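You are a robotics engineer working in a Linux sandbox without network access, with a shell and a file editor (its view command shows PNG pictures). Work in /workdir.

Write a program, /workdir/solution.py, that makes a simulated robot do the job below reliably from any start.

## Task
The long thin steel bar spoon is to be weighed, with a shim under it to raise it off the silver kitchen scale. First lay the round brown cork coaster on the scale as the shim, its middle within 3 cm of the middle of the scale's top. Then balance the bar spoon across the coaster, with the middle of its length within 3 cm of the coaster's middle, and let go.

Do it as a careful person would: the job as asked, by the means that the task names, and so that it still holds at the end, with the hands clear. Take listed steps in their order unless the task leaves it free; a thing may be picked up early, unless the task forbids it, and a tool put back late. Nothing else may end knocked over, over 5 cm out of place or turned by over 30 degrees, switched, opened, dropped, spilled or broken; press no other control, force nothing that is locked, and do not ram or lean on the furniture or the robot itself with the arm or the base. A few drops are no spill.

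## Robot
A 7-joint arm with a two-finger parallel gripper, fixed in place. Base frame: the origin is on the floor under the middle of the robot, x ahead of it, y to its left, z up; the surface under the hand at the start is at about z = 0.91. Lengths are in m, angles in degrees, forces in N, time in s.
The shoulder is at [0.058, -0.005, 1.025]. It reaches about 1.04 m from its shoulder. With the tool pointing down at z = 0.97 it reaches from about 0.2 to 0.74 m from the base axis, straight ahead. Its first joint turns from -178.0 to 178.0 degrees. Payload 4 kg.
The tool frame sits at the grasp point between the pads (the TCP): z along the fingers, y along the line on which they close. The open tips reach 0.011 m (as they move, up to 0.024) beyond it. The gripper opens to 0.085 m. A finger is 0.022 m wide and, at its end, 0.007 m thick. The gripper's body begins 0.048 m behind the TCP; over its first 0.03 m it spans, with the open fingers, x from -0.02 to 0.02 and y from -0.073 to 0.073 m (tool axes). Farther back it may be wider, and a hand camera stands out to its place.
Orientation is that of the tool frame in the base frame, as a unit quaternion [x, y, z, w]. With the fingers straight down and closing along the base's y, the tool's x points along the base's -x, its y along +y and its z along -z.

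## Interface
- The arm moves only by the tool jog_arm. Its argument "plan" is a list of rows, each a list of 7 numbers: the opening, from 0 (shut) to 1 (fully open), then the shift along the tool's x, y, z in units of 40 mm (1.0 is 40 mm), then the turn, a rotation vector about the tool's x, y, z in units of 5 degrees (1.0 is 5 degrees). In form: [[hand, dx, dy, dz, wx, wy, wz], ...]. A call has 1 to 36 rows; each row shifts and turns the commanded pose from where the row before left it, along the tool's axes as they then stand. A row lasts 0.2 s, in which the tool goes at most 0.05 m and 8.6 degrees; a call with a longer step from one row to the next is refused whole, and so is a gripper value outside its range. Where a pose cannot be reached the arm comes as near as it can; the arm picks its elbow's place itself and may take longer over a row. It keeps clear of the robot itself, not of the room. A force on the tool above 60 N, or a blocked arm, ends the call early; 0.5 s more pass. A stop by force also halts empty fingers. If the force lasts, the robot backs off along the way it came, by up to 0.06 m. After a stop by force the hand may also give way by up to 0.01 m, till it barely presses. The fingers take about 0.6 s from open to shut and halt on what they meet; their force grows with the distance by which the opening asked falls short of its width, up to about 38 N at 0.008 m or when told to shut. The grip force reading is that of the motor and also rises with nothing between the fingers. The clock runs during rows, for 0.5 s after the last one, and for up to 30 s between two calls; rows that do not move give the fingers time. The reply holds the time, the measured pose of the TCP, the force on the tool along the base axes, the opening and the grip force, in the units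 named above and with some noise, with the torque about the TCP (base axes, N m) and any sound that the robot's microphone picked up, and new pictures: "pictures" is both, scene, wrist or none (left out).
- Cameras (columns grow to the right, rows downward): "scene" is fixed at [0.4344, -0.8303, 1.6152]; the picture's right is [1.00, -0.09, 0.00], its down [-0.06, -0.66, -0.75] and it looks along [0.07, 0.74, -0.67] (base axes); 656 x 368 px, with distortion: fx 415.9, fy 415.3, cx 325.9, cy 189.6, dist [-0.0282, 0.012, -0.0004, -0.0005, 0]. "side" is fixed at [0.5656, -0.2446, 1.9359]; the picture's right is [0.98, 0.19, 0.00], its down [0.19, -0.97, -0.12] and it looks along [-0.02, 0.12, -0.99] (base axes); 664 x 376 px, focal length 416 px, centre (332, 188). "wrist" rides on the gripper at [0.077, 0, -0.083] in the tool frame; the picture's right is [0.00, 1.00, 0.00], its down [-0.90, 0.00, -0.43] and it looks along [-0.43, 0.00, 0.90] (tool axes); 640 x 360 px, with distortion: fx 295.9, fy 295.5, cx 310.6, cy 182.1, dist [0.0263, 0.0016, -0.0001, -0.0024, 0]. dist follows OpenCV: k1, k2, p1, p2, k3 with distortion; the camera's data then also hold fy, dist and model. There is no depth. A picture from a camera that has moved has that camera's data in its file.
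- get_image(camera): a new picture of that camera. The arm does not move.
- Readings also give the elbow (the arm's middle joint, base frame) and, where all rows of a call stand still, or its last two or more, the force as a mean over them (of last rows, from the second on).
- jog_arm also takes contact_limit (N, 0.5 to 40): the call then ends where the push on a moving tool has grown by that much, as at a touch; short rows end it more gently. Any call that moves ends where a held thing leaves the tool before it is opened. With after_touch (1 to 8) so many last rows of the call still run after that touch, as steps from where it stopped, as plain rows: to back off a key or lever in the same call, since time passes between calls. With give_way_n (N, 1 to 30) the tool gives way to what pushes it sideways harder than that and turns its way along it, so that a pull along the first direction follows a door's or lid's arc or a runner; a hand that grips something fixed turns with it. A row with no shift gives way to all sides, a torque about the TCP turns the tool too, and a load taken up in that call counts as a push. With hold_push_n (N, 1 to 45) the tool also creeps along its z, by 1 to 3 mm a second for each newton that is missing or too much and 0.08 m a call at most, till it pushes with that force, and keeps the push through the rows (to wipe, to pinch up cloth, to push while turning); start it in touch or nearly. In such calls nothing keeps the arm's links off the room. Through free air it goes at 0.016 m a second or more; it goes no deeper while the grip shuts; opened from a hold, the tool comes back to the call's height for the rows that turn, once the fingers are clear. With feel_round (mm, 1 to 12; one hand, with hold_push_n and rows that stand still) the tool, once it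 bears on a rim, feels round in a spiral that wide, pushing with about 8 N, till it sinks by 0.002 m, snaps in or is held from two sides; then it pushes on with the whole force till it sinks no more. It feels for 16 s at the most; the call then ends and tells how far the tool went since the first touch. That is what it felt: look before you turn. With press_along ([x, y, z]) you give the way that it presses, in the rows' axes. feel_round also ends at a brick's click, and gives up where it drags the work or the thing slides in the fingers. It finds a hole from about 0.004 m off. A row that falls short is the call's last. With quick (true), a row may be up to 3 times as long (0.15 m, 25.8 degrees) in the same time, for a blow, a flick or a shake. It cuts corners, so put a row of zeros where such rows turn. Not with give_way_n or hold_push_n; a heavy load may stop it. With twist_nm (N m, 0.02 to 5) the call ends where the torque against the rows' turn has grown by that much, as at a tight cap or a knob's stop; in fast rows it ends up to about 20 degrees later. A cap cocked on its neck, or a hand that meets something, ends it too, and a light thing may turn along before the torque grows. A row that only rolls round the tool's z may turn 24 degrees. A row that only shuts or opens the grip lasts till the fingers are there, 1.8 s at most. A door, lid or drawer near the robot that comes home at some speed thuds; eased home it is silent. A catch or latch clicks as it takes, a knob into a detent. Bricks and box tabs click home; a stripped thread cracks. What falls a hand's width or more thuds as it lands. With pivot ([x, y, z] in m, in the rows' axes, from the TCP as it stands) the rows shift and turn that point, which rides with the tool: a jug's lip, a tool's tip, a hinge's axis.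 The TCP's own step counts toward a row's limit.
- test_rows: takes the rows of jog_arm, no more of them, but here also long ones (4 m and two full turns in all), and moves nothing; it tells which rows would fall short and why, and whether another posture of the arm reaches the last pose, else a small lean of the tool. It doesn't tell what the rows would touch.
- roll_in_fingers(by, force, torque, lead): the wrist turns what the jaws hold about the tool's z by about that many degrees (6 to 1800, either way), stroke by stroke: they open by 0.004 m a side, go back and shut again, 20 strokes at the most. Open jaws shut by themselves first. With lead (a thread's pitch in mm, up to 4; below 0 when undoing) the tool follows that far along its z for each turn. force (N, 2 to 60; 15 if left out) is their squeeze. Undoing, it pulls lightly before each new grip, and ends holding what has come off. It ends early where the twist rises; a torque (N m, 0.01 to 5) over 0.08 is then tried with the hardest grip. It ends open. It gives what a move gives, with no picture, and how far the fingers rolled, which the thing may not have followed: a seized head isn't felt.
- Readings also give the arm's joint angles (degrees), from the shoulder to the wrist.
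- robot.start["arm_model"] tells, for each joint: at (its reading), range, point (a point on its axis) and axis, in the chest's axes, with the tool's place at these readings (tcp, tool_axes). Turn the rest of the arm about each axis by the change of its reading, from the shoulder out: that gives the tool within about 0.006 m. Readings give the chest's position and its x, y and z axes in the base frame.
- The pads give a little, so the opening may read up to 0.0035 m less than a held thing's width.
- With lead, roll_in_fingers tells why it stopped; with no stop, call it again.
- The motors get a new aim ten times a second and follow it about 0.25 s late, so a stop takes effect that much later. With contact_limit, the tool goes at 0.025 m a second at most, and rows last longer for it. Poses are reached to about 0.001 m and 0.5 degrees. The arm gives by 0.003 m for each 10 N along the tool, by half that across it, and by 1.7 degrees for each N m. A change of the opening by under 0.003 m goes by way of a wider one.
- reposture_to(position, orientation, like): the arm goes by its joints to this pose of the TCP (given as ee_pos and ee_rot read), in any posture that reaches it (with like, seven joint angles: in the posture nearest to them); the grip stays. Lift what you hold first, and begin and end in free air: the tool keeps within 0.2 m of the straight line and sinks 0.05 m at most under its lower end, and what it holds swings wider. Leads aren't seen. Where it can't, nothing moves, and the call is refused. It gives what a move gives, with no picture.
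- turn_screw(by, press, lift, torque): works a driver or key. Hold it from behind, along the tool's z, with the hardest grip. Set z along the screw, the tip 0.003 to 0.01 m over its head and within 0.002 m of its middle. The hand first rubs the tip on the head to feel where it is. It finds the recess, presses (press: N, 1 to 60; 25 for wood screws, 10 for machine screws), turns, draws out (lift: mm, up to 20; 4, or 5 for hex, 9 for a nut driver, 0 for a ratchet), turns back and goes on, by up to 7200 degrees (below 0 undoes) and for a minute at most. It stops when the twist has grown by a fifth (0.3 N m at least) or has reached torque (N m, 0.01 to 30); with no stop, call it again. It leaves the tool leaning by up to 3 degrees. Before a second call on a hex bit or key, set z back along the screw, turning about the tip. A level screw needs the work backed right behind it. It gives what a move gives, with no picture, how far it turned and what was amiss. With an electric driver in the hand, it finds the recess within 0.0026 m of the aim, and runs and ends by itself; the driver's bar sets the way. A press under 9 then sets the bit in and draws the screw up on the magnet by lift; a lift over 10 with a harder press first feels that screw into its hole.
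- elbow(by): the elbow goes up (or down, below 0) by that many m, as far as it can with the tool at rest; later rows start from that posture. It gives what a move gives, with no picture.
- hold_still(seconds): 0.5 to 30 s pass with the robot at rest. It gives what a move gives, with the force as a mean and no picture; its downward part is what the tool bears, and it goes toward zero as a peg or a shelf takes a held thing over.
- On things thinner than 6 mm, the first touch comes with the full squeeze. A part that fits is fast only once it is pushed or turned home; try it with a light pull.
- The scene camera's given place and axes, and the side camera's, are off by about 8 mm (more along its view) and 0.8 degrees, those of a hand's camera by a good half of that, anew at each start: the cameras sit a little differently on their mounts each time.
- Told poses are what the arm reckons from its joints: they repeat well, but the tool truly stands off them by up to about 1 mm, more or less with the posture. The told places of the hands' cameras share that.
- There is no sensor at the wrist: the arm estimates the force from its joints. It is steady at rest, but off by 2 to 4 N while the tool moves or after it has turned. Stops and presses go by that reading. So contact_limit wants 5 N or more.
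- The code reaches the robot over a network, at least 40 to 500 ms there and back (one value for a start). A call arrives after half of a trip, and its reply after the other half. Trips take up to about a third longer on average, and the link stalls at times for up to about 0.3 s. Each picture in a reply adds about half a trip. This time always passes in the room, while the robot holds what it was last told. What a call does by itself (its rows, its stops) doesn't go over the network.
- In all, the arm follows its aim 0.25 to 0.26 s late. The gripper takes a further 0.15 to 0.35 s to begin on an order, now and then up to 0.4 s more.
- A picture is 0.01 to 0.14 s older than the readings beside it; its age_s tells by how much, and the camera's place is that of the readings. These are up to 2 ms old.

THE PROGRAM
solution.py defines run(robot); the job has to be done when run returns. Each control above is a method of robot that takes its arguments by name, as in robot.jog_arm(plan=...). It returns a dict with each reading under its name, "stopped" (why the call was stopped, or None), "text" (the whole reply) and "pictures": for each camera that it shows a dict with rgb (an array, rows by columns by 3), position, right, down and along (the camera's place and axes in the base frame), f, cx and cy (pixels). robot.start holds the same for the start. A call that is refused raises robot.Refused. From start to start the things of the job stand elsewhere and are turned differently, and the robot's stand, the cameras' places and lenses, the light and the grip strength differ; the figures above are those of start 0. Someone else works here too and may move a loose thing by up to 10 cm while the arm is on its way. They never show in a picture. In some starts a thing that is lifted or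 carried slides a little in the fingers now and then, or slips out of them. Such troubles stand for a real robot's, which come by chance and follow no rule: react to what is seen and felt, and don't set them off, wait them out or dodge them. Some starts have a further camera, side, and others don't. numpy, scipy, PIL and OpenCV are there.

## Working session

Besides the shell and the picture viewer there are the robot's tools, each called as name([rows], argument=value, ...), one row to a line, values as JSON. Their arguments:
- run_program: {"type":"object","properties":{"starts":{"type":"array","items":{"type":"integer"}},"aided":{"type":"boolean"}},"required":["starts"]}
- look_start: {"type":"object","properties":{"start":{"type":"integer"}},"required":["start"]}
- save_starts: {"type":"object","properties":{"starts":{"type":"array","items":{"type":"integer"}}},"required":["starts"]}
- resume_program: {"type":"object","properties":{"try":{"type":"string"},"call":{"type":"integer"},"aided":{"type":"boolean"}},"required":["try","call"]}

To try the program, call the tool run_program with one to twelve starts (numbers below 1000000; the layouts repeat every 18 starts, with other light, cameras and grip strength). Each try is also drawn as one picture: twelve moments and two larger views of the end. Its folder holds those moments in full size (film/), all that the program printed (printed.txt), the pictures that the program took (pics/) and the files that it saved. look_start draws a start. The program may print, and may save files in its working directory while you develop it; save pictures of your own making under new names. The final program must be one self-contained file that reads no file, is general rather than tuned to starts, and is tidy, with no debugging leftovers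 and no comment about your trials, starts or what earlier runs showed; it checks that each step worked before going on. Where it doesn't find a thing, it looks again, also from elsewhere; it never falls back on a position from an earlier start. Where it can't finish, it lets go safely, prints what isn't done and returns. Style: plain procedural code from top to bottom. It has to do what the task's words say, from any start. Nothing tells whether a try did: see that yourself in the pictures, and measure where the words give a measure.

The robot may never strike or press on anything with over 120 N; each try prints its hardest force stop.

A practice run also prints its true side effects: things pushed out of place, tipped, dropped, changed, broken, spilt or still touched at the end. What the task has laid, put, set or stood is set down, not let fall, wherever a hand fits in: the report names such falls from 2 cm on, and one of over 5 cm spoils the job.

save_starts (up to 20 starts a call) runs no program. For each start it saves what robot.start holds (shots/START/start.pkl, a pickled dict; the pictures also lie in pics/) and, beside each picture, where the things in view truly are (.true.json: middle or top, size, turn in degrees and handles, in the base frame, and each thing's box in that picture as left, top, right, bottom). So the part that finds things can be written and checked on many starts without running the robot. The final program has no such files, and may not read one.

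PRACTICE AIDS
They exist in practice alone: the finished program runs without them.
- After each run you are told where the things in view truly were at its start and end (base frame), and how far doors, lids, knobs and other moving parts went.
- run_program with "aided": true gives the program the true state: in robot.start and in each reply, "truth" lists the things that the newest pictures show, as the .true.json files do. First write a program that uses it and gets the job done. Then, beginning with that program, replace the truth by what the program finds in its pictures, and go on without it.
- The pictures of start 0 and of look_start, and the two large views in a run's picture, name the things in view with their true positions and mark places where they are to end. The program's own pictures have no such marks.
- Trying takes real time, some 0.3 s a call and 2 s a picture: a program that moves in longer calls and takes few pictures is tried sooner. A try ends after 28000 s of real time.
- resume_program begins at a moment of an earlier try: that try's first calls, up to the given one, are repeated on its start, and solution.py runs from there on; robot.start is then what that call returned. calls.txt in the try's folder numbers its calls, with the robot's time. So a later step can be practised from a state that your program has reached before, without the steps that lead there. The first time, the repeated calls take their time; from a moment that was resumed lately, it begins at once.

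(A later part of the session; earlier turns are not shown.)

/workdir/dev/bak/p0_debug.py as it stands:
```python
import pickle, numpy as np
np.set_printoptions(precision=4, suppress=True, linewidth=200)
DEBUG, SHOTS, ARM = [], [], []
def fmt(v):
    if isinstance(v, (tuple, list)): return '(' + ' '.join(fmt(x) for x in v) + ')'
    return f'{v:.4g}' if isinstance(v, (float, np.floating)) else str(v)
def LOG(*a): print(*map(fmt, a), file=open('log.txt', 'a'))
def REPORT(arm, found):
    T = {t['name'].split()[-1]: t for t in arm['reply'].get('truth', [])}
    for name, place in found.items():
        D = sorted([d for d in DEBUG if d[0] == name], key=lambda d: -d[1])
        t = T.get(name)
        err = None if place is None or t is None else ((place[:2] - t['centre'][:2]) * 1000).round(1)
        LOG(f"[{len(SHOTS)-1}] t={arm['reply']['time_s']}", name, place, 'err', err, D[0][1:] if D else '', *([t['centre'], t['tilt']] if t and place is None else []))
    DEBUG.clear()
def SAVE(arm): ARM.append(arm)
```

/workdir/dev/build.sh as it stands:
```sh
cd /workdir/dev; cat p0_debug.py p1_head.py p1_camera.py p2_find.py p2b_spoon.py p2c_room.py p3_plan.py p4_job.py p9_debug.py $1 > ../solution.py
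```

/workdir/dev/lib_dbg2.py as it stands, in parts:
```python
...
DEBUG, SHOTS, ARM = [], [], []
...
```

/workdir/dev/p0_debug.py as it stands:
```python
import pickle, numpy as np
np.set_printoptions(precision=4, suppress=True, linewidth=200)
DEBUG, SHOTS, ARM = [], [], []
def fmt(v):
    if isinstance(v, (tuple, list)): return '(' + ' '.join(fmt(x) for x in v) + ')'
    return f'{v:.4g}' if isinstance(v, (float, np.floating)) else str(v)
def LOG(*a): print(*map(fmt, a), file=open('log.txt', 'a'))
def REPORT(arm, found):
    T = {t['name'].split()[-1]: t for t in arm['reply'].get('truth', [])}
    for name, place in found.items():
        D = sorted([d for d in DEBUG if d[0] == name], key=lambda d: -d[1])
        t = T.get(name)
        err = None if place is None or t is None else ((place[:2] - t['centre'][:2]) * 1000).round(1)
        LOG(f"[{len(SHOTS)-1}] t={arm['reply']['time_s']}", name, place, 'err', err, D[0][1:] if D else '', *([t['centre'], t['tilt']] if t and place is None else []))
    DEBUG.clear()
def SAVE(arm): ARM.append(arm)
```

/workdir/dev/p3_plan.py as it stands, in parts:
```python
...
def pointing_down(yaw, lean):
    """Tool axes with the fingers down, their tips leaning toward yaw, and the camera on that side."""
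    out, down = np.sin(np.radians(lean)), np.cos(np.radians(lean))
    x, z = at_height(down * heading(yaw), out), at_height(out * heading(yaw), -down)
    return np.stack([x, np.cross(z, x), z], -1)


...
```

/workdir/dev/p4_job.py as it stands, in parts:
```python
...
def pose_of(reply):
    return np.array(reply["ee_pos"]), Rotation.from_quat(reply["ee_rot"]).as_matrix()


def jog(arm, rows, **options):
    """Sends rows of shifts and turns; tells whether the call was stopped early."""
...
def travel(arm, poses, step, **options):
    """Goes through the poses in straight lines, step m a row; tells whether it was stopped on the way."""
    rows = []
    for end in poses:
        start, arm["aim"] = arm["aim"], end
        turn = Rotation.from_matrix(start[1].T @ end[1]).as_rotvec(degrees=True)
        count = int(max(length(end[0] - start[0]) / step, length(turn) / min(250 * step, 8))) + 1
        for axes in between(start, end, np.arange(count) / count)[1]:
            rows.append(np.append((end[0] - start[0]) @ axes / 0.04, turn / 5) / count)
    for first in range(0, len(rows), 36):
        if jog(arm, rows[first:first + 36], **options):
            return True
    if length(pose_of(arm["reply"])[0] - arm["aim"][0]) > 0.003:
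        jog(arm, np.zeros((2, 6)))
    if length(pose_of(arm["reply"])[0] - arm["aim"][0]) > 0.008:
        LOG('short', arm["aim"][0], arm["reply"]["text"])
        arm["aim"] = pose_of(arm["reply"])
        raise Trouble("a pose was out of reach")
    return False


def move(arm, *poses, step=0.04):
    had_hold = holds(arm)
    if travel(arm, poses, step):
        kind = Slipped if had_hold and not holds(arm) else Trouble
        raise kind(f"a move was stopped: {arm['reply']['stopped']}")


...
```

run_program(starts=[153,86,89,99,79,77], aided=true)

```text
start 153: the program ran to its end; ended at 313 s after 117 calls; force stops 0; side effects: none; picture: runs/043_start153/film.png
truly, at the start (base frame, m): coaster middle [0.85, 0.068, 0.913], turned -180.0 degrees; kitchen scale middle [0.55, -0.374, 0.919], turned -46.0 degrees; bar spoon middle [0.715, -0.033, 0.914], turned 0.0 degrees; tall glass middle [0.81, -0.09, 0.985], turned -90.0 degrees
truly, at the end (base frame, m): coaster middle [0.551, -0.374, 0.931], turned 163.0 degrees; kitchen scale middle [0.55, -0.374, 0.919], turned -46.0 degrees; bar spoon middle [0.551, -0.372, 0.936], turned -25.0 degrees; kitchen scale tare button middle [0.527, -0.473, 0.929], slid to -0.0 (shut 0.0, open 0.002); pineapple middle [0.85, -0.33, 1.045], turned -90.0 degrees; top back bar drawer middle [0.625, -0.192, 0.787], slid to 0.0 (shut 0.0, open 0.475); tall glass middle [0.81, -0.09, 0.985], turned -90.0 degrees
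truly, parts that move: tap spout turns from 0 (shut) to 60 (open) degrees: 0 at the start, 0 to 0 on the way, 0 at the end; top back bar drawer slides from 0 (shut) to 475 (open) mm: 0 at the start, 0 to 0 on the way, 0 at the end; kitchen scale tare button slides from 0 (shut) to 2 (open) mm: -0 at the start, -0 to -0 on the way, -0 at the end; tap lever turns from 0 (shut) to 40 (open) degrees: 0 at the start, 0 to 0 on the way, 0 at the end; second back bar drawer slides from 0 (shut) to 475 (open) mm: 0 at the start, 0 to 0 on the way, 0 at the end
A step did not work: a pose was out of reach
Done: the coaster lies on the middle of the scale, with the spoon balanced across it.

start 86: the program ran to its end; ended at 196 s after 82 calls; force stops 0; side effects: none; picture: runs/043_start86/film.png
truly, at the start (base frame, m): coaster middle [0.763, -0.122, 0.913], turned 159.0 degrees; kitchen scale middle [0.424, -0.423, 0.919], turned 103.0 degrees; bar spoon middle [0.648, 0.043, 0.914], turned 0.0 degrees; kitchen scale tare button middle [0.495, -0.35, 0.929], slid to -0.0 (shut 0.0, open 0.002)
truly, at the end (base frame, m): coaster middle [0.427, -0.422, 0.931], turned 132.0 degrees; kitchen scale middle [0.424, -0.423, 0.919], turned 103.0 degrees; bar spoon middle [0.426, -0.421, 0.936], turned -55.0 degrees; kitchen scale tare button middle [0.495, -0.35, 0.929], slid to -0.0 (shut 0.0, open 0.002); tall glass middle [0.72, -0.265, 0.985], turned -90.0 degrees; top back bar drawer middle [0.575, -0.243, 0.787], slid to 0.0 (shut 0.0, open 0.475); pineapple middle [0.8, -0.38, 1.045], turned -90.0 degrees
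truly, parts that move: kitchen scale tare button slides from 0 (shut) to 2 (open) mm: -0 at the start, -0 to -0 on the way, -0 at the end; tap spout turns from 0 (shut) to 60 (open) degrees: 0 at the start, 0 to 0 on the way, 0 at the end; tap lever turns from 0 (shut) to 40 (open) degrees: 0 at the start, 0 to 0 on the way, 0 at the end; top back bar drawer slides from 0 (shut) to 475 (open) mm: 0 at the start, 0 to 0 on the way, 0 at the end; second back bar drawer slides from 0 (shut) to 475 (open) mm: 0 at the start, 0 to 0 on the way, 0 at the end
Done: the coaster lies on the middle of the scale, with the spoon balanced across it.

start 89: the program ran to its end; ended at 240 s after 82 calls; force stops 0; side effects: none; picture: runs/043_start89/film.png
truly, at the start (base frame, m): coaster middle [0.754, -0.176, 0.913], turned -138.0 degrees; kitchen scale middle [0.52, -0.326, 0.919], turned -15.0 degrees; bar spoon middle [0.743, 0.088, 0.914], turned 0.0 degrees
truly, at the end (base frame, m): coaster middle [0.52, -0.327, 0.931], turned -154.0 degrees; kitchen scale middle [0.52, -0.326, 0.919], turned -15.0 degrees; bar spoon middle [0.522, -0.326, 0.936], turned 0.0 degrees; kitchen scale tare button middle [0.551, -0.423, 0.929], slid to -0.0 (shut 0.0, open 0.002); top back bar drawer middle [0.675, -0.193, 0.787], slid to 0.0 (shut 0.0, open 0.475); pineapple middle [0.9, -0.33, 1.045], turned -90.0 degrees
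truly, parts that move: kitchen scale tare button slides from 0 (shut) to 2 (open) mm: -0 at the start, -0 to -0 on the way, -0 at the end; tap spout turns from 0 (shut) to 60 (open) degrees: 0 at the start, 0 to 0 on the way, 0 at the end; top back bar drawer slides from 0 (shut) to 475 (open) mm: 0 at the start, 0 to 0 on the way, 0 at the end; second back bar drawer slides from 0 (shut) to 475 (open) mm: 0 at the start, 0 to 0 on the way, 0 at the end; third back bar drawer slides from 0 (shut) to 475 (open) mm: 0 at the start, 0 to 0 on the way, 0 at the end; tap lever turns from 0 (shut) to 40 (open) degrees: 0 at the start, 0 to 0 on the way, 0 at the end
Done: the coaster lies on the middle of the scale, with the spoon balanced across it.

start 99: the program ran to its end; ended at 216 s after 83 calls; force stops 0; side effects: none; picture: runs/043_start99/film.png
truly, at the start (base frame, m): coaster middle [0.85, 0.068, 0.913], turned -180.0 degrees; kitchen scale middle [0.55, -0.374, 0.919], turned -46.0 degrees; bar spoon middle [0.715, -0.033, 0.914], turned 0.0 degrees; kitchen scale tare button middle [0.527, -0.473, 0.929], slid to -0.0 (shut 0.0, open 0.002)
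truly, at the end (base frame, m): coaster middle [0.55, -0.374, 0.931], turned 152.0 degrees; kitchen scale middle [0.55, -0.374, 0.919], turned -46.0 degrees; bar spoon middle [0.548, -0.374, 0.936], turned -25.0 degrees; kitchen scale tare button middle [0.527, -0.473, 0.929], slid to -0.0 (shut 0.0, open 0.002); pineapple middle [0.85, -0.33, 1.045], turned -90.0 degrees; top back bar drawer middle [0.625, -0.192, 0.787], slid to 0.0 (shut 0.0, open 0.475); tall glass middle [0.81, -0.09, 0.985], turned -90.0 degrees
truly, parts that move: kitchen scale tare button slides from 0 (shut) to 2 (open) mm: -0 at the start, -0 to -0 on the way, -0 at the end; tap spout turns from 0 (shut) to 60 (open) degrees: 0 at the start, 0 to 0 on the way, 0 at the end; top back bar drawer slides from 0 (shut) to 475 (open) mm: 0 at the start, 0 to 0 on the way, 0 at the end; tap lever turns from 0 (shut) to 40 (open) degrees: 0 at the start, 0 to 0 on the way, 0 at the end; second back bar drawer slides from 0 (shut) to 475 (open) mm: 0 at the start, 0 to 0 on the way, 0 at the end
Done: the coaster lies on the middle of the scale, with the spoon balanced across it.

start 79: the program ran to its end; ended at 211 s after 81 calls; force stops 0; side effects: none; picture: runs/043_start79/film.png
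truly, at the start (base frame, m): coaster middle [0.619, -0.246, 0.913], turned -1.0 degrees; kitchen scale middle [0.455, -0.347, 0.919], turned 9.0 degrees; bar spoon middle [0.511, -0.095, 0.914], turned 0.0 degrees; tall glass middle [0.77, -0.223, 0.985], turned -90.0 degrees; kitchen scale tare button middle [0.523, -0.423, 0.929], slid to -0.0 (shut 0.0, open 0.002); top back bar drawer middle [0.625, -0.193, 0.787], slid to 0.0 (shut 0.0, open 0.475)
truly, at the end (base frame, m): coaster middle [0.457, -0.345, 0.931], turned -25.0 degrees; kitchen scale middle [0.455, -0.347, 0.919], turned 9.0 degrees; bar spoon middle [0.456, -0.346, 0.936], turned 0.0 degrees; kitchen scale tare button middle [0.523, -0.423, 0.929], slid to -0.0 (shut 0.0, open 0.002); tall glass middle [0.77, -0.223, 0.985], turned -90.0 degrees; top back bar drawer middle [0.625, -0.193, 0.787], slid to 0.0 (shut 0.0, open 0.475); pineapple middle [0.85, -0.33, 1.045], turned -90.0 degrees
truly, parts that move: kitchen scale tare button slides from 0 (shut) to 2 (open) mm: -0 at the start, -0 to -0 on the way, -0 at the end; top back bar drawer slides from 0 (shut) to 475 (open) mm: 0 at the start, 0 to 0 on the way, 0 at the end; tap spout turns from 0 (shut) to 60 (open) degrees: 0 at the start, 0 to 0 on the way, 0 at the end; second back bar drawer slides from 0 (shut) to 475 (open) mm: 0 at the start, 0 to 0 on the way, 0 at the end; third back bar drawer slides from 0 (shut) to 475 (open) mm: 0 at the start, 0 to 0 on the way, 0 at the end
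Done: the coaster lies on the middle of the scale, with the spoon balanced across it.

start 77: the program ran to its end; ended at 272 s after 103 calls; force stops 0; side effects: none; picture: runs/043_start77/film.png
truly, at the start (base frame, m): coaster middle [0.649, -0.13, 0.913], turned 167.0 degrees; kitchen scale middle [0.574, -0.314, 0.919], turned 92.0 degrees; bar spoon middle [0.695, 0.031, 0.914], turned 0.0 degrees
truly, at the end (base frame, m): coaster middle [0.576, -0.313, 0.931], turned 141.0 degrees; kitchen scale middle [0.574, -0.314, 0.919], turned 92.0 degrees; bar spoon middle [0.577, -0.313, 0.936], turned -64.0 degrees; kitchen scale tare button middle [0.658, -0.257, 0.929], slid to -0.0 (shut 0.0, open 0.002); tall glass middle [0.82, -0.181, 0.985], turned -90.0 degrees; pineapple middle [0.9, -0.38, 1.045], turned -90.0 degrees
truly, parts that move: kitchen scale tare button slides from 0 (shut) to 2 (open) mm: -0 at the start, -0 to -0 on the way, -0 at the end; tap spout turns from 0 (shut) to 60 (open) degrees: 0 at the start, 0 to 0 on the way, 0 at the end; top back bar drawer slides from 0 (shut) to 475 (open) mm: 0 at the start, 0 to 0 on the way, 0 at the end; tap lever turns from 0 (shut) to 40 (open) degrees: 0 at the start, 0 to 0 on the way, 0 at the end
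Done: the coaster lies on the middle of the scale, with the spoon balanced across it.
```

```bash
cd /workdir/runs; for s in 153 86 89 99 79 77; do echo "== $s"; grep -v "edge\|scale \[\|scale None\|^posts\|^stopped.*changed" 043_start$s/log.txt | cut -c1-330; done
```

```text
== 153
[8] t=33.0 coaster [0.8494 0.0687] err [-0.6  0.7] (0.77 [0.8494 0.0687] 0.916 1 0.3 1 0.91)
[8] t=33.0 spoon [ 0.714  -0.0316  0.3125  0.913 ] err [-1.   1.4] (0.5 [ 0.714 -0.032  0.313] 0.913)
[9] t=68.5 coaster [0.8495 0.0692] err [-0.5  1.2] (0.89 [0.8495 0.0692] 0.916 1 0.2 1 0.99)
drag 0 28
slide [0.8495 0.0692] [0.8479 0.0692 0.9424] [0.5677 0.06   0.9424] 0
room 0.02879
[10] t=80.2 coaster [0.9309 0.0631] err [-0.1  0.1] (0.98 [0.9309 0.0631] 0.916 1 0.05 0.94 1)
DOUBT coaster [0.9309 0.0631] [0.8495 0.0692] None
[11] t=86.3 coaster [0.9211 0.0639] err [-9.9  0.9] (0.71 [0.9211 0.0639] 0.925 1 0.13 1 0.98)
drag 0 45
slide [0.9211 0.0639] [0.9118 0.0639 0.9408] [0.56   0.06   0.9408] 0
room 0.04247
[12] t=98.4 coaster [0.9306 0.0633] err [-0.4  0.3] (0.99 [0.9306 0.0633] 0.916 1 0.03 0.54 1)
DOUBT coaster [0.9306 0.0633] [0.9211 0.0639] [0.8495 0.0692]
[13] t=104.6 coaster [0.9312 0.0634] err [0.2 0.4] (0.69 [0.9312 0.0634] 0.916 1 0.15 1 0.75)
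drag 0 45
slide [0.9312 0.0634] [0.9219 0.0634 0.9408] [0.56   0.06   0.9408] 0
room 0.04129
[14] t=117.5 coaster [0.9307 0.0632] err [-0.3  0.2] (0.97 [0.9307 0.0632] 0.916 1 0.06 0.48 1)
short [0.56   0.06   0.9658] time_s: 155.8
ee_pos: [0.5528, 0.0639, 0.9659]
ee_rot: [0.923, 0.0, 0.384, 0.0]
ft_force: [-0.2, 1.9, -0.1]
mean force: [-0.25, 1.92, -0.28]
ft_torque: [-0.12, -0.04, -0.18]
width: 0.0
gripper_force: 19.9
joint angles: [44.6, 14.0, 38.0, 131.3, 6.5, -7.1, -17.8]
elbow: [0.1399, 0.0701, 1.4321]
joints allow a turn about the tool's z of: [230.0, -270.0]
chest position: [0.0, 0.0001, 1.0248]
chest axes: [[1.0, 0.0, 0.0], [0.0, 1.0, 0.0], [0.0, 0.0, 1.0]]
TROUBLE Trouble a pose was out of reach
[23] t=192.6 coaster [0.5785 0.0651] err [-0.5  0.1] (0.96 [0.5785 0.0651] 0.916 1 0.08 1 1)
[23] t=192.6 spoon [ 0.714  -0.0316  0.3125  0.913 ] err [-1.   1.4] (0.52 [ 0.714 -0.032  0.313] 0.913)
[24] t=207.7 coaster [0.5791 0.0654] err [0.1 0.4] (0.98 [0.5791 0.0654] 0.916 1 0.05 1 1)
slide [0.5791 0.0654] [0.6234 0.0929 0.9232] [ 0.425  -0.0304  0.9232] 0.0853
room 0.02041
[25] t=215.0 coaster [0.5792 0.0657] err [0.2 0.7] (1 [0.5792 0.0657] 0.916 1 0 0.22 1)
[26] t=227.6 coaster [ 0.395  -0.0472] err [0.  0.8] (0.92 [ 0.395  -0.0472] 0.916 1 0.15 1 1)
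pinch (0.003246 40) [ 0.395  -0.0472] [0.379  0.0001]
scale_from_hand [  0.5492  -0.3735 134.0731] [  0.5503  -0.3722 134.2953] 0.4125 0.8788 0.006
[28] t=275.8 coaster [ 0.5507 -0.372 ] err [-0.3  1. ] (0.87 [ 0.5507 -0.372 ] 0.934 1 0.27 1 1)
[29] t=282.9 spoon [ 0.715  -0.0322  0.      0.913 ] err [0.  0.8] (0.43 [ 0.715 -0.032  0.   ] 0.913)
grasp 0 18 0
room 0.02023
[30] t=287.3 spoon [ 0.717  -0.0327  0.3125  0.913 ] err [2.  0.3] (0.29 [ 0.717 -0.033  0.313] 0.913)
carry [0.609 0.1   0.981] 0.1379 -25
[31] t=302.7 coaster [ 0.5498 -0.3717] err [-1.2  1.3] (0.89 [ 0.5498 -0.3717] 0.934 0.99 0.2 0.6 1)
release 0.0041 [-0.0005  0.0007 -0.    ]
[32] t=313.3 coaster [ 0.5506 -0.373 ] err [-0.4  1. ] (0.85 [ 0.5506 -0.373 ] 0.934 1 0.31 1 1)
[32] t=313.3 spoon [  0.5504  -0.3708 -25.3931   0.937 ] err [-0.6  1.2] (0.38 [  0.55   -0.371 -25.393] 0.937)
== 86
[8] t=28.9 coaster [ 0.7627 -0.1222] err [-0.3 -0.2] (0.93 [ 0.7627 -0.1222] 0.916 1 0.14 1 1)
[8] t=28.9 spoon [0.6466 0.0437 0.0414 0.913 ] err [-1.4  0.7] (0.6 [0.648 0.043 0.354] 0.913)
[9] t=62.7 coaster [ 0.7622 -0.1226] err [-0.8 -0.6] (0.94 [ 0.7622 -0.1226] 0.916 1 0.12 1 1)
slide [ 0.7622 -0.1226] [ 0.8111 -0.1299  0.9261] [ 0.3769 -0.0651  0.9261] 0.0853
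room 0.009286
[10] t=69.9 coaster [ 0.7634 -0.1227] err [ 0.4 -0.7] (1 [ 0.7634 -0.1227] 0.916 1 -0 0.22 1)
[11] t=85.5 coaster [ 0.3437 -0.0599] err [-0.3  0.1] (0.91 [ 0.3437 -0.0599] 0.916 1 0.18 1 1)
pinch (0 40) [ 0.3437 -0.0599] [0.3284 0.0004]
scale_from_hand [  0.4229  -0.425  103.3429] [  0.4246  -0.4227 103.3548] 0.4188 1 0.006
[13] t=130.5 coaster [ 0.4251 -0.4227] err [0.1 0.3] (0.92 [ 0.4251 -0.4227] 0.934 1 0.15 1 1)
[14] t=138.8 spoon [ 0.6486  0.0431 -0.2711  0.913 ] err [0.6 0.1] (0.47 [ 0.649  0.043 -0.271] 0.913)
grasp -0.2711 6 0
room 0.04889
[15] t=142.7 spoon [ 0.6486  0.0431 -0.2711  0.913 ] err [0.6 0.1] (0.43 [ 0.649  0.043 -0.271] 0.913)
[16] t=157.0 coaster [ 0.4248 -0.4227] err [-0.2  0.3] (0.93 [ 0.4248 -0.4227] 0.934 1 0.14 1 1)
[17] t=163.9 spoon [0.5826 0.0713 1.1459 0.913 ] err [1.6 0.3] (0.37 [0.583 0.071 1.146] 0.913)
grasp 1.146 6 0
room 0.02412
[18] t=172.4 spoon [0.5816 0.0702 1.2501 0.913 ] err [ 0.6 -0.8] (0.37 [0.582 0.07  1.25 ] 0.913)
carry [0.5584 0.05   0.981 ] 1.265 -55
[19] t=185.5 coaster [ 0.4247 -0.4221] err [-0.3  0.9] (0.85 [ 0.4247 -0.4221] 0.934 0.99 0.18 0.57 0.94)
release 0.0041 [ 0.0004 -0.0001  0.0006]
[20] t=195.5 coaster [ 0.4266 -0.4221] err [-0.4 -0.1] (0.92 [ 0.4266 -0.4221] 0.934 1 0.17 1 1)
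[20] t=195.5 spoon [  0.426   -0.4222 -54.7707   0.937 ] err [ 0.  -1.2] (0.17 [  0.426  -0.422 -54.771] 0.937)
== 89
[8] t=38.7 coaster [ 0.7512 -0.1742] err [-2.8  1.8] (0.93 [ 0.7512 -0.1742] 0.916 1 0.14 1 1)
[8] t=38.7 spoon [ 0.741   0.09   -0.1042  0.913 ] err [-2.  2.] (0.48 [ 0.741  0.09  -0.104] 0.913)
[9] t=73.7 coaster [ 0.752  -0.1745] err [-2.   1.5] (0.99 [ 0.752  -0.1745] 0.916 1 0.02 1 1)
drag 0 28
slide [ 0.752  -0.1745] [ 0.7504 -0.1745  0.9424] [ 0.6355 -0.14    0.9424] 0
room 0.05005
[10] t=85.1 coaster [ 0.7515 -0.1742] err [-2.5  1.8] (0.99 [ 0.7515 -0.1742] 0.916 1 0.02 0.5 1)
[11] t=106.6 coaster [ 0.6431 -0.1423] err [-1.9  1.7] (0.98 [ 0.6431 -0.1423] 0.916 1 0.03 1 1)
slide [ 0.6431 -0.1423] [ 0.6946 -0.1506  0.9232] [ 0.4785 -0.1159  0.9232] 0.0853
room 0.01963
[13] t=123.5 coaster [ 0.6435 -0.141 ] err [-1.5  3. ] (1 [ 0.6435 -0.141 ] 0.916 1 0 0.23 1)
[14] t=136.9 coaster [ 0.4421 -0.1084] err [-1.9  2.6] (0.84 [ 0.4421 -0.1084] 0.916 1 0.27 1 0.98)
pinch (0 40) [ 0.4421 -0.1084] [ 0.427  -0.0032]
scale_from_hand [  0.5193  -0.3267 164.8035] [  0.5186  -0.3239 165.1908] 0.3688 0.9831 0.006
[17] t=199.6 coaster [ 0.5186 -0.3262] err [-1.4  1.8] (0.91 [ 0.5186 -0.3262] 0.934 1 0.19 1 1)
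[18] t=207.7 spoon [ 0.738   0.09   -0.1042  0.913 ] err [-5.  2.] (0.42 [ 0.738  0.09  -0.104] 0.913)
grasp -0.1042 12 0
room 0.04773
[19] t=213.1 spoon [ 0.741   0.09   -0.1042  0.913 ] err [-2.  2.] (0.27 [ 0.741  0.09  -0.104] 0.913)
carry [0.707 0.1   0.981] -1.708e-17 0
[20] t=228.7 coaster [ 0.5172 -0.3257] err [-2.8  2.3] (0.9 [ 0.5172 -0.3257] 0.934 0.98 0.17 0.61 1)
release 0.004 [-0.0006 -0.0003  0.    ]
[21] t=240.1 coaster [ 0.5189 -0.3251] err [-1.1  1.9] (0.85 [ 0.5189 -0.3251] 0.934 1 0.24 1 0.97)
[21] t=240.1 spoon [ 0.5209 -0.3245  0.5206  0.937 ] err [-1.1  1.5] (0.32 [ 0.521 -0.325  0.521] 0.937)
== 99
[8] t=32.0 coaster [0.8487 0.0666] err [-1.3 -1.4] (0.72 [0.8487 0.0666] 0.916 1 0.31 1 0.86)
[8] t=32.0 spoon [ 0.713  -0.0334  0.2083  0.913 ] err [-2.  -0.4] (0.57 [ 0.713 -0.033  0.208] 0.913)
[9] t=66.5 coaster [0.8478 0.0667] err [-2.2 -1.3] (0.88 [0.8478 0.0667] 0.916 1 0.22 1 0.98)
drag 0 28
slide [0.8478 0.0667] [0.8463 0.0667 0.9424] [0.5665 0.06   0.9424] 0
room 0.03064
[10] t=79.0 coaster [0.8486 0.0671] err [-1.4 -0.9] (1 [0.8486 0.0671] 0.916 1 0 0.49 1)
[11] t=114.9 coaster [0.584  0.0582] err [-1.  -0.8] (0.98 [0.584  0.0582] 0.916 1 0.04 1 1)
slide [0.584  0.0582] [0.6294 0.0839 0.9232] [ 0.4249 -0.0317  0.9232] 0.0853
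room 0.01588
[12] t=121.6 coaster [0.585  0.0588] err [ 0.  -0.2] (1 [0.585  0.0588] 0.916 1 0 0.22 1)
[13] t=133.6 coaster [ 0.3921 -0.05  ] err [ 0.1 -1. ] (0.89 [ 0.3921 -0.05  ] 0.916 1 0.19 1 0.98)
pinch (0.0008651 40) [ 0.3921 -0.05  ] [ 0.3781 -0.0005]
scale_from_hand [  0.5513  -0.3754 134.1552] [  0.5498  -0.3742 134.2683] 0.4 1 0.006
[15] t=179.9 coaster [ 0.549  -0.3751] err [ 0.  -1.1] (0.85 [ 0.549  -0.3751] 0.934 1 0.3 1 1)
[16] t=186.3 spoon [ 0.715  -0.034  -0.1042  0.913 ] err [ 0. -1.] (0.44 [ 0.715 -0.034 -0.104] 0.913)
grasp -0.1042 18 0
room 0.01825
[17] t=190.8 spoon [ 0.716  -0.0344  0.3125  0.913 ] err [ 1.  -1.4] (0.33 [ 0.716 -0.034  0.313] 0.913)
carry [0.6081 0.1    0.981 ] -0.1001 -25
[18] t=205.7 coaster [ 0.5473 -0.3743] err [-1.7 -0.3] (0.87 [ 0.5473 -0.3743] 0.934 0.99 0.19 0.57 0.97)
release 0.004 [-0.0003  0.0004 -0.0004]
[19] t=215.7 coaster [ 0.5497 -0.3744] err [-0.3 -0.4] (0.81 [ 0.5497 -0.3744] 0.934 1 0.37 1 1)
[19] t=215.7 spoon [  0.546   -0.3735 -25.0318   0.937 ] err [-2.   0.5] (0.38 [  0.546  -0.373 -25.032] 0.937)
== 79
[8] t=33.0 coaster [ 0.6196 -0.2469] err [ 0.6 -0.9] (0.85 [ 0.6196 -0.2469] 0.916 0.99 0.1 1 0.9)
[8] t=33.0 spoon [ 0.512  -0.096  -0.1042  0.913 ] err [ 1. -1.] (0.56 [ 0.512 -0.096 -0.104] 0.913)
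[9] t=66.1 coaster [ 0.6191 -0.247 ] err [ 0.1 -1. ] (0.98 [ 0.6191 -0.247 ] 0.916 1 0.05 1 1)
slide [ 0.6191 -0.247 ] [ 0.6398 -0.2948  0.9232] [ 0.6047 -0.214   0.9232] 0.0853
room 0.02247
[11] t=85.9 coaster [ 0.6178 -0.2468] err [-1.2 -0.8] (1 [ 0.6178 -0.2468] 0.916 1 -0 0.25 1)
[12] t=95.8 coaster [ 0.5908 -0.1812] err [ 0.8 -0.2] (0.98 [ 0.5908 -0.1812] 0.916 1 0.04 1 1)
slide [ 0.5908 -0.1812] [ 0.6399 -0.1864  0.9261] [ 0.4283 -0.1637  0.9261] 0.0853
room 0.002557
[14] t=115.8 coaster [ 0.591  -0.1808] err [1.  0.2] (1 [ 0.591  -0.1808] 0.916 1 0 0.22 1)
[15] t=126.9 coaster [ 0.3955 -0.1605] err [ 0.5 -0.5] (0.89 [ 0.3955 -0.1605] 0.916 1 0.22 1 1)
pinch (0 40) [ 0.3955 -0.1605] [0.3799 0.0015]
scale_from_hand [ 0.4556 -0.3473  8.7255] [ 0.4552 -0.3474  8.7843] 0.3187 0.7647 0.0059
[17] t=176.7 coaster [ 0.4573 -0.3474] err [ 0.3 -1.4] (0.91 [ 0.4573 -0.3474] 0.934 1 0.14 1 0.98)
[18] t=183.8 spoon [ 0.512  -0.096  -0.1042  0.913 ] err [ 1. -1.] (0.34 [ 0.512 -0.096 -0.104] 0.913)
grasp -0.1042 6 0
room 0.1555
[19] t=188.0 spoon [ 0.51   -0.096  -0.1042  0.913 ] err [-1. -1.] (0.27 [ 0.51  -0.096 -0.104] 0.913)
carry [ 0.5599 -0.3     0.981 ] 7.35e-19 0
[20] t=200.2 coaster [ 0.4567 -0.3473] err [-0.3 -1.3] (0.87 [ 0.4567 -0.3473] 0.934 1 0.13 0.62 0.93)
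release 0.0041 [0.     0.     0.0006]
[21] t=210.4 coaster [ 0.4574 -0.3457] err [ 0.4 -0.7] (0.92 [ 0.4574 -0.3457] 0.934 1 0.1 1 0.98)
[21] t=210.4 spoon [ 0.4562 -0.3474 -0.1093  0.937 ] err [ 0.2 -1.4] (0.25 [ 0.456 -0.347 -0.109] 0.937)
== 77
[8] t=34.2 coaster [ 0.6487 -0.1298] err [-0.3  0.2] (0.96 [ 0.6487 -0.1298] 0.916 1 0.09 1 1)
[8] t=34.2 spoon [0.694  0.0315 0.4167 0.913 ] err [-1.   0.5] (0.51 [0.694 0.031 0.417] 0.913)
[9] t=69.3 coaster [ 0.6489 -0.1301] err [-0.1 -0.1] (0.96 [ 0.6489 -0.1301] 0.916 1 0.09 1 1)
slide [ 0.6489 -0.1301] [ 0.6983 -0.1301  0.9261] [ 0.4779 -0.13    0.9261] 0.0853
room 0.03294
[11] t=90.2 coaster [ 0.6995 -0.1449] err [-0.5  0.1] (0.98 [ 0.6995 -0.1449] 0.916 1 0.04 1 1)
slide [ 0.6995 -0.1449] [ 0.6847 -0.1949  0.9232] [ 0.7082 -0.1156  0.9232] 0.0853
room 0.01342
[13] t=111.4 coaster [ 0.7003 -0.1447] err [0.3 0.3] (1 [ 0.7003 -0.1447] 0.916 1 0 0.62 1)
[14] t=124.3 coaster [ 0.718  -0.0881] err [-0.  -0.1] (0.97 [ 0.718  -0.0881] 0.916 1 0.05 1 1)
slide [ 0.718  -0.0881] [ 0.7672 -0.0842  0.9261] [ 0.4778 -0.1073  0.9261] 0.0853
room 0.01999
[15] t=131.9 coaster [ 0.7184 -0.0887] err [ 0.4 -0.7] (1 [ 0.7184 -0.0887] 0.916 1 0 0.22 1)
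[16] t=145.8 coaster [ 0.5173 -0.0991] err [-0.7 -0.1] (0.95 [ 0.5173 -0.0991] 0.916 1 0.11 1 1)
slide [ 0.5173 -0.0991] [ 0.5694 -0.0985  0.9232] [ 0.4806 -0.0995  0.9232] 0.0853
room 0.06427
[18] t=161.7 coaster [ 0.518  -0.0982] err [0.  0.8] (1 [ 0.518  -0.0982] 0.916 1 0 0.22 1)
[19] t=171.8 coaster [ 0.4449 -0.1015] err [-0.1 -0.5] (0.86 [ 0.4449 -0.1015] 0.916 1 0.23 1 0.98)
pinch (0 40) [ 0.4449 -0.1015] [ 0.4287 -0.0026]
scale_from_hand [ 0.5731 -0.3137 91.7501] [ 0.5747 -0.3137 91.4813] 0.3187 1 0.0061
[22] t=232.5 coaster [ 0.5768 -0.3125] err [0.8 0.5] (0.97 [ 0.5768 -0.3125] 0.934 1 0.05 1 0.99)
[23] t=239.2 spoon [0.696  0.0305 0.3125 0.913 ] err [ 1.  -0.5] (0.49 [0.696 0.03  0.313] 0.913)
grasp 0.3125 6 0
room 0.05658
[24] t=244.0 spoon [0.696  0.0305 0.3125 0.913 ] err [ 1.  -0.5] (0.32 [0.696 0.03  0.313] 0.913)
carry [ 0.5587 -0.1     0.981 ] -65 -65
[25] t=258.9 coaster [ 0.5756 -0.3124] err [-0.4  0.6] (0.87 [ 0.5756 -0.3124] 0.934 1 0.11 0.57 0.93)
release 0.004 [ 0.0006 -0.0002 -0.    ]
[26] t=272.0 coaster [ 0.576  -0.3129] err [0.  0.1] (0.95 [ 0.576  -0.3129] 0.934 1 0.06 1 0.98)
[26] t=272.0 spoon [  0.5769  -0.3118 -63.884    0.937 ] err [-0.1  1.2] (0.29 [  0.577  -0.312 -63.884] 0.937)
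```

```bash
cd /workdir/dev; cat > x_round.py <<'EOF'
def run(robot):
    arm = {"robot": robot, "reply": robot.start, "aim": pose_of(robot.start), "opening": 0.0, "mount": np.zeros(6)}
    ARM.append(arm)
    def rest():
        jog(arm, np.zeros((3, 6))); return pose_of(arm["reply"])[0]
    for lean in (0, 45):
        move(arm, (np.array([0.6, -0.05, 1.1]), pointing_down(0, lean)))
        for by in ([0.00002, 0, 0], [0, 0.00004, 0], [0, 0.00006, 0], [0, -0.00013, 0], [0.00104, 0, 0], [-0.00104, 0.00002, 0], [0.00106, 0, 0], [-0.00249, 0, 0], [0.00249, 0, 0]):
            a = rest(); row = np.append(np.array(by) @ arm["aim"][1] / 0.04, [0, 0, 0])
            jog(arm, [row] * 36)
            m = pose_of(arm["reply"])[0]; b = rest()
            print(lean, 'row', row[:3].round(5), 'wanted', np.array(by) * 36000, 'got', ((b - a) * 1000).round(2), 'first', ((m - a) * 1000).round(2))
        arm["aim"] = rest(), arm["aim"][1]
EOF
sh build.sh x_round.py
```

```text
(no output)
```

resume_program(try="043_start153", call=3, aided=true)

```text
start 153: the program ran to its end; ended at 204 s after 58 calls; force stops 0; side effects: none; picture: runs/044_start153/film.png
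truly, at the start (base frame, m): coaster middle [0.85, 0.068, 0.913], turned -180.0 degrees; kitchen scale middle [0.55, -0.374, 0.919], turned -46.0 degrees; bar spoon middle [0.715, -0.033, 0.914], turned 0.0 degrees; tall glass middle [0.81, -0.09, 0.985], turned -90.0 degrees
truly, at the end (base frame, m): coaster middle [0.85, 0.068, 0.913], turned -180.0 degrees; kitchen scale middle [0.55, -0.374, 0.919], turned -46.0 degrees; bar spoon middle [0.715, -0.033, 0.914], turned 0.0 degrees; tall glass middle [0.81, -0.09, 0.985], turned -90.0 degrees; top back bar drawer middle [0.625, -0.192, 0.787], slid to 0.0 (shut 0.0, open 0.475); pineapple middle [0.85, -0.33, 1.045], turned -90.0 degrees; liqueur bottle middle [0.815, -0.128, 1.536], turned -104.0 degrees; squat spare rum bottle middle [0.826, 0.009, 1.531], turned -91.0 degrees
truly, parts that move: top back bar drawer slides from 0 (shut) to 475 (open) mm: 0 at the start, 0 to 0 on the way, 0 at the end
0 row [0.0005 0.     0.    ] wanted [0.72 0.   0.  ] got [0. 0. 0.] first [0. 0. 0.]
0 row [ 0.    -0.001  0.   ] wanted [0.   1.44 0.  ] got [0. 0. 0.] first [0. 0. 0.]
0 row [ 0.     -0.0015  0.    ] wanted [0.   2.16 0.  ] got [0.8 3.6 0.1] first [0.8 3.7 0. ]
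0 row [0.     0.0032 0.    ] wanted [ 0.   -4.68  0.  ] got [-1.  -3.6 -0.8] first [-1.  -3.6 -0.7]
0 row [0.026 0.    0.   ] wanted [37.44  0.    0.  ] got [36.8 -0.4  0.4] first [36.9 -0.4  0.4]
0 row [-0.026  -0.0005  0.    ] wanted [-37.44   0.72   0.  ] got [-35.4   0.3  -0.3] first [-35.5   0.3   0. ]
0 row [0.0265 0.     0.    ] wanted [38.16  0.    0.  ] got [38.4 -0.1  0.5] first [38.4 -0.1  0.2]
0 row [-0.0622  0.      0.    ] wanted [-89.64   0.     0.  ] got [-89.4  -0.2  -0.6] first [-89.6  -0.3  -0.6]
0 row [0.0622 0.     0.    ] wanted [89.64  0.    0.  ] got [89.8  0.   0.7] first [90.   0.1  0.5]
45 row [0.0003 0.     0.0003] wanted [0.72 0.   0.  ] got [0.  0.  0.1] first [0.  0.  0.1]
45 row [ 0.    -0.001  0.   ] wanted [0.   1.44 0.  ] got [0. 0. 0.] first [0. 0. 0.]
45 row [ 0.     -0.0015  0.    ] wanted [0.   2.16 0.  ] got [0.7 3.6 0. ] first [ 0.7  3.6 -0.1]
45 row [0.     0.0032 0.    ] wanted [ 0.   -4.68  0.  ] got [-0.5 -3.4  0.3] first [-0.5 -3.4  0.4]
45 row [0.0184 0.     0.0184] wanted [37.44  0.    0.  ] got [35.4 -0.3  0. ] first [35.5 -0.3 -0.1]
45 row [-0.0184 -0.0005 -0.0184] wanted [-37.44   0.72   0.  ] got [-34.8   0.2  -0.4] first [-34.9   0.2  -0.2]
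45 row [0.0187 0.     0.0187] wanted [38.16  0.    0.  ] got [35.   0.   0.2] first [35.1  0.1  0.2]
45 row [-0.044  0.    -0.044] wanted [-89.64   0.     0.  ] got [-91.    0.4   0.3] first [-91.2   0.4   0.6]
45 row [0.044 0.    0.044] wanted [89.64  0.    0.  ] got [91.3 -0.7 -0.7] first [91.5 -0.6 -0.6]
```

```bash
cd /workdir/dev; cat > x_round.py <<'EOF'
def run(robot):
    arm = {"robot": robot, "reply": robot.start, "aim": pose_of(robot.start), "opening": 0.0, "mount": np.zeros(6)}
    ARM.append(arm)
    def rest():
        jog(arm, np.zeros((3, 6))); return pose_of(arm["reply"])[1]
    move(arm, (np.array([0.55, -0.05, 1.1]), pointing_down(0, 14)))
    for turn in ([0, 0, 0.04], [0, 0, -0.06], [0, 0, 0.14], [0, 0, -0.16], [0, 0.44, 0], [0, -0.46, 0], [0.024, 0.024, 0.024], [0, 0, 0.014]):
        a = rest(); jog(arm, [np.append([0, 0, 0], np.array(turn) / 5)] * 36); b = rest()
        print('wanted', np.array(turn) * 36, 'got', Rotation.from_matrix(a.T @ b).as_rotvec(degrees=True).round(2))
EOF
sh build.sh x_round.py
```

```text
(no output)
```

resume_program(try="043_start153", call=3, aided=true)

```text
start 153: the program ran to its end; ended at 95 s after 25 calls; force stops 0; side effects: none; picture: runs/045_start153/film.png
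truly, at the start (base frame, m): coaster middle [0.85, 0.068, 0.913], turned -180.0 degrees; kitchen scale middle [0.55, -0.374, 0.919], turned -46.0 degrees; bar spoon middle [0.715, -0.033, 0.914], turned 0.0 degrees; tall glass middle [0.81, -0.09, 0.985], turned -90.0 degrees
truly, at the end (base frame, m): coaster middle [0.85, 0.068, 0.913], turned -180.0 degrees; kitchen scale middle [0.55, -0.374, 0.919], turned -46.0 degrees; bar spoon middle [0.715, -0.033, 0.914], turned 0.0 degrees; tall glass middle [0.81, -0.09, 0.985], turned -90.0 degrees; top back bar drawer middle [0.625, -0.192, 0.787], slid to 0.0 (shut 0.0, open 0.475); pineapple middle [0.85, -0.33, 1.045], turned -90.0 degrees
truly, parts that move: top back bar drawer slides from 0 (shut) to 475 (open) mm: 0 at the start, 0 to 0 on the way, 0 at the end
wanted [0.   0.   1.44] got [-0.3   0.02  1.47]
wanted [ 0.    0.   -2.16] got [ 0.46 -0.02 -1.91]
wanted [0.   0.   5.04] got [-0.44  0.04  4.56]
wanted [ 0.    0.   -5.76] got [-0.17 -0.   -5.22]
wanted [ 0.   15.84  0.  ] got [ 0.34 15.53 -0.18]
wanted [  0.   -16.56   0.  ] got [ -0.2  -16.22   0.1 ]
wanted [0.864 0.864 0.864] got [0.52 0.57 0.41]
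wanted [0.    0.    0.504] got [0.18 0.24 0.37]
```

```bash
cd /workdir/dev; python - <<'EOF'
j=open('p4_job.py').read()
def rep(a,b):
    global j
    assert a in j, a
    j=j.replace(a,b)
rep('''    """Goes through the poses in straight lines, step m a row; tells whether it was stopped on the way."""
    rows = []
''','''    """Goes through the poses in straight lines, step m a row; tells whether it was stopped on the way.

    The arm takes a row's shift to the nearest 0.1 mm, so the remainder is carried over to the next row."""
    rows, due = [], np.zeros(3)
''')
rep('''            rows.append(np.append((end[0] - start[0]) @ axes / 0.04, turn / 5) / count)
''','''            due += (end[0] - start[0]) / count
            shift = np.round(due @ axes, 4)
            due -= axes @ shift
            rows.append(np.append(shift / 0.04, turn / 5 / count))
''')
open('p4_job.py','w').write(j)
EOF
sh build.sh
```

```text
(no output)
```

run_program(starts=[153,77,89,86,145,132], aided=true)

```text
start 153: the program ran to its end; ended at 233 s after 88 calls; force stops 0; side effects: none; picture: runs/046_start153/film.png
truly, at the start (base frame, m): coaster middle [0.85, 0.068, 0.913], turned -180.0 degrees; kitchen scale middle [0.55, -0.374, 0.919], turned -46.0 degrees; bar spoon middle [0.715, -0.033, 0.914], turned 0.0 degrees; tall glass middle [0.81, -0.09, 0.985], turned -90.0 degrees
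truly, at the end (base frame, m): coaster middle [0.548, -0.375, 0.931], turned 138.0 degrees; kitchen scale middle [0.55, -0.374, 0.919], turned -46.0 degrees; bar spoon middle [0.549, -0.375, 0.936], turned -26.0 degrees; kitchen scale tare button middle [0.527, -0.473, 0.929], slid to -0.0 (shut 0.0, open 0.002); pineapple middle [0.85, -0.33, 1.045], turned -90.0 degrees; top back bar drawer middle [0.625, -0.192, 0.787], slid to 0.0 (shut 0.0, open 0.475); tall glass middle [0.81, -0.09, 0.985], turned -90.0 degrees
truly, parts that move: tap spout turns from 0 (shut) to 60 (open) degrees: 0 at the start, 0 to 0 on the way, 0 at the end; top back bar drawer slides from 0 (shut) to 475 (open) mm: 0 at the start, 0 to 0 on the way, 0 at the end; kitchen scale tare button slides from 0 (shut) to 2 (open) mm: -0 at the start, -0 to -0 on the way, -0 at the end; tap lever turns from 0 (shut) to 40 (open) degrees: 0 at the start, 0 to 0 on the way, 0 at the end; second back bar drawer slides from 0 (shut) to 475 (open) mm: 0 at the start, 0 to 0 on the way, 0 at the end
Done: the coaster lies on the middle of the scale, with the spoon balanced across it.

start 77: the program ran to its end; ended at 201 s after 77 calls; force stops 0; side effects: none; picture: runs/046_start77/film.png
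truly, at the start (base frame, m): coaster middle [0.649, -0.13, 0.913], turned 167.0 degrees; kitchen scale middle [0.574, -0.314, 0.919], turned 92.0 degrees; bar spoon middle [0.695, 0.031, 0.914], turned 0.0 degrees
truly, at the end (base frame, m): coaster middle [0.573, -0.315, 0.931], turned 141.0 degrees; kitchen scale middle [0.574, -0.314, 0.919], turned 92.0 degrees; bar spoon middle [0.573, -0.313, 0.936], turned -65.0 degrees; kitchen scale tare button middle [0.658, -0.257, 0.929], slid to -0.0 (shut 0.0, open 0.002); tall glass middle [0.82, -0.181, 0.985], turned -90.0 degrees; pineapple middle [0.9, -0.38, 1.045], turned -90.0 degrees
truly, parts that move: kitchen scale tare button slides from 0 (shut) to 2 (open) mm: -0 at the start, -0 to -0 on the way, -0 at the end; tap spout turns from 0 (shut) to 60 (open) degrees: 0 at the start, 0 to 0 on the way, 0 at the end; top back bar drawer slides from 0 (shut) to 475 (open) mm: 0 at the start, 0 to 0 on the way, 0 at the end; tap lever turns from 0 (shut) to 40 (open) degrees: 0 at the start, 0 to 0 on the way, 0 at the end
Done: the coaster lies on the middle of the scale, with the spoon balanced across it.

start 89: the program ran to its end; ended at 233 s after 81 calls; force stops 0; side effects: none; picture: runs/046_start89/film.png
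truly, at the start (base frame, m): coaster middle [0.754, -0.176, 0.913], turned -138.0 degrees; kitchen scale middle [0.52, -0.326, 0.919], turned -15.0 degrees; bar spoon middle [0.743, 0.088, 0.914], turned 0.0 degrees
truly, at the end (base frame, m): coaster middle [0.521, -0.329, 0.931], turned -158.0 degrees; kitchen scale middle [0.52, -0.326, 0.919], turned -15.0 degrees; bar spoon middle [0.524, -0.328, 0.936], turned -1.0 degrees; kitchen scale tare button middle [0.551, -0.423, 0.929], slid to -0.0 (shut 0.0, open 0.002); top back bar drawer middle [0.675, -0.193, 0.787], slid to 0.0 (shut 0.0, open 0.475); pineapple middle [0.9, -0.33, 1.045], turned -90.0 degrees
truly, parts that move: kitchen scale tare button slides from 0 (shut) to 2 (open) mm: -0 at the start, -0 to -0 on the way, -0 at the end; tap spout turns from 0 (shut) to 60 (open) degrees: 0 at the start, 0 to 0 on the way, 0 at the end; top back bar drawer slides from 0 (shut) to 475 (open) mm: 0 at the start, 0 to 0 on the way, 0 at the end; second back bar drawer slides from 0 (shut) to 475 (open) mm: 0 at the start, 0 to 0 on the way, 0 at the end; third back bar drawer slides from 0 (shut) to 475 (open) mm: 0 at the start, 0 to 0 on the way, 0 at the end; tap lever turns from 0 (shut) to 40 (open) degrees: 0 at the start, 0 to 0 on the way, 0 at the end
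Done: the coaster lies on the middle of the scale, with the spoon balanced across it.

start 86: the program ran to its end; ended at 193 s after 82 calls; force stops 0; side effects: none; picture: runs/046_start86/film.png
truly, at the start (base frame, m): coaster middle [0.763, -0.122, 0.913], turned 159.0 degrees; kitchen scale middle [0.424, -0.423, 0.919], turned 103.0 degrees; bar spoon middle [0.648, 0.043, 0.914], turned 0.0 degrees; kitchen scale tare button middle [0.495, -0.35, 0.929], slid to -0.0 (shut 0.0, open 0.002)
truly, at the end (base frame, m): coaster middle [0.426, -0.424, 0.931], turned 124.0 degrees; kitchen scale middle [0.424, -0.423, 0.919], turned 103.0 degrees; bar spoon middle [0.424, -0.424, 0.936], turned -55.0 degrees; kitchen scale tare button middle [0.495, -0.35, 0.929], slid to -0.0 (shut 0.0, open 0.002); tall glass middle [0.72, -0.265, 0.985], turned -90.0 degrees; top back bar drawer middle [0.575, -0.243, 0.787], slid to 0.0 (shut 0.0, open 0.475); pineapple middle [0.8, -0.38, 1.045], turned -90.0 degrees
truly, parts that move: kitchen scale tare button slides from 0 (shut) to 2 (open) mm: -0 at the start, -0 to -0 on the way, -0 at the end; tap spout turns from 0 (shut) to 60 (open) degrees: 0 at the start, 0 to 0 on the way, 0 at the end; tap lever turns from 0 (shut) to 40 (open) degrees: 0 at the start, 0 to 0 on the way, 0 at the end; top back bar drawer slides from 0 (shut) to 475 (open) mm: 0 at the start, 0 to 0 on the way, 0 at the end; second back bar drawer slides from 0 (shut) to 475 (open) mm: 0 at the start, 0 to 0 on the way, 0 at the end
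Done: the coaster lies on the middle of the scale, with the spoon balanced across it.

start 145: the program ran to its end; ended at 165 s after 67 calls; force stops 0; side effects: none; picture: runs/046_start145/film.png
truly, at the start (base frame, m): coaster middle [0.506, -0.03, 0.913], turned 177.0 degrees; kitchen scale middle [0.657, -0.305, 0.919], turned -86.0 degrees; bar spoon middle [0.734, 0.074, 0.914], turned 0.0 degrees; tall glass middle [0.767, -0.04, 0.985], turned -90.0 degrees; kitchen scale tare button middle [0.575, -0.366, 0.929], slid to -0.0 (shut 0.0, open 0.002)
truly, at the end (base frame, m): coaster middle [0.666, -0.303, 0.931], turned 150.0 degrees; kitchen scale middle [0.657, -0.305, 0.919], turned -86.0 degrees; bar spoon middle [0.666, -0.303, 0.936], turned -65.0 degrees; kitchen scale tare button middle [0.575, -0.366, 0.929], slid to -0.0 (shut 0.0, open 0.002); pineapple middle [0.9, -0.28, 1.045], turned -90.0 degrees; tall glass middle [0.767, -0.04, 0.985], turned -90.0 degrees; top back bar drawer middle [0.675, -0.143, 0.787], slid to 0.0 (shut 0.0, open 0.475)
truly, parts that move: kitchen scale tare button slides from 0 (shut) to 2 (open) mm: -0 at the start, -0 to -0 on the way, -0 at the end; top back bar drawer slides from 0 (shut) to 475 (open) mm: 0 at the start, 0 to 0 on the way, 0 at the end; second back bar drawer slides from 0 (shut) to 475 (open) mm: 0 at the start, 0 to 0 on the way, 0 at the end; tap spout turns from 0 (shut) to 60 (open) degrees: 0 at the start, 0 to 0 on the way, 0 at the end; tap lever turns from 0 (shut) to 40 (open) degrees: 0 at the start, 0 to 0 on the way, 0 at the end
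Done: the coaster lies on the middle of the scale, with the spoon balanced across it.

start 132: the program ran to its end; ended at 219 s after 81 calls; force stops 0; side effects: none; picture: runs/046_start132/film.png
truly, at the start (base frame, m): coaster middle [0.404, -0.098, 0.913], turned 119.0 degrees; kitchen scale middle [0.485, -0.356, 0.919], turned 17.0 degrees; bar spoon middle [0.743, 0.033, 0.914], turned 0.0 degrees
truly, at the end (base frame, m): coaster middle [0.492, -0.354, 0.931], turned 100.0 degrees; kitchen scale middle [0.485, -0.356, 0.919], turned 17.0 degrees; bar spoon middle [0.492, -0.354, 0.936], turned -1.0 degrees; kitchen scale tare button middle [0.563, -0.422, 0.929], slid to -0.0 (shut 0.0, open 0.002); pineapple middle [0.8, -0.33, 1.045], turned -90.0 degrees; top back bar drawer middle [0.575, -0.193, 0.787], slid to 0.0 (shut 0.0, open 0.475)
truly, parts that move: kitchen scale tare button slides from 0 (shut) to 2 (open) mm: -0 at the start, -0 to -0 on the way, -0 at the end; top back bar drawer slides from 0 (shut) to 475 (open) mm: 0 at the start, 0 to 0 on the way, 0 at the end; tap spout turns from 0 (shut) to 60 (open) degrees: 0 at the start, 0 to 0 on the way, 0 at the end; tap lever turns from 0 (shut) to 40 (open) degrees: 0 at the start, 0 to 0 on the way, 0 at the end
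Done: the coaster lies on the middle of the scale, with the spoon balanced across it.
```

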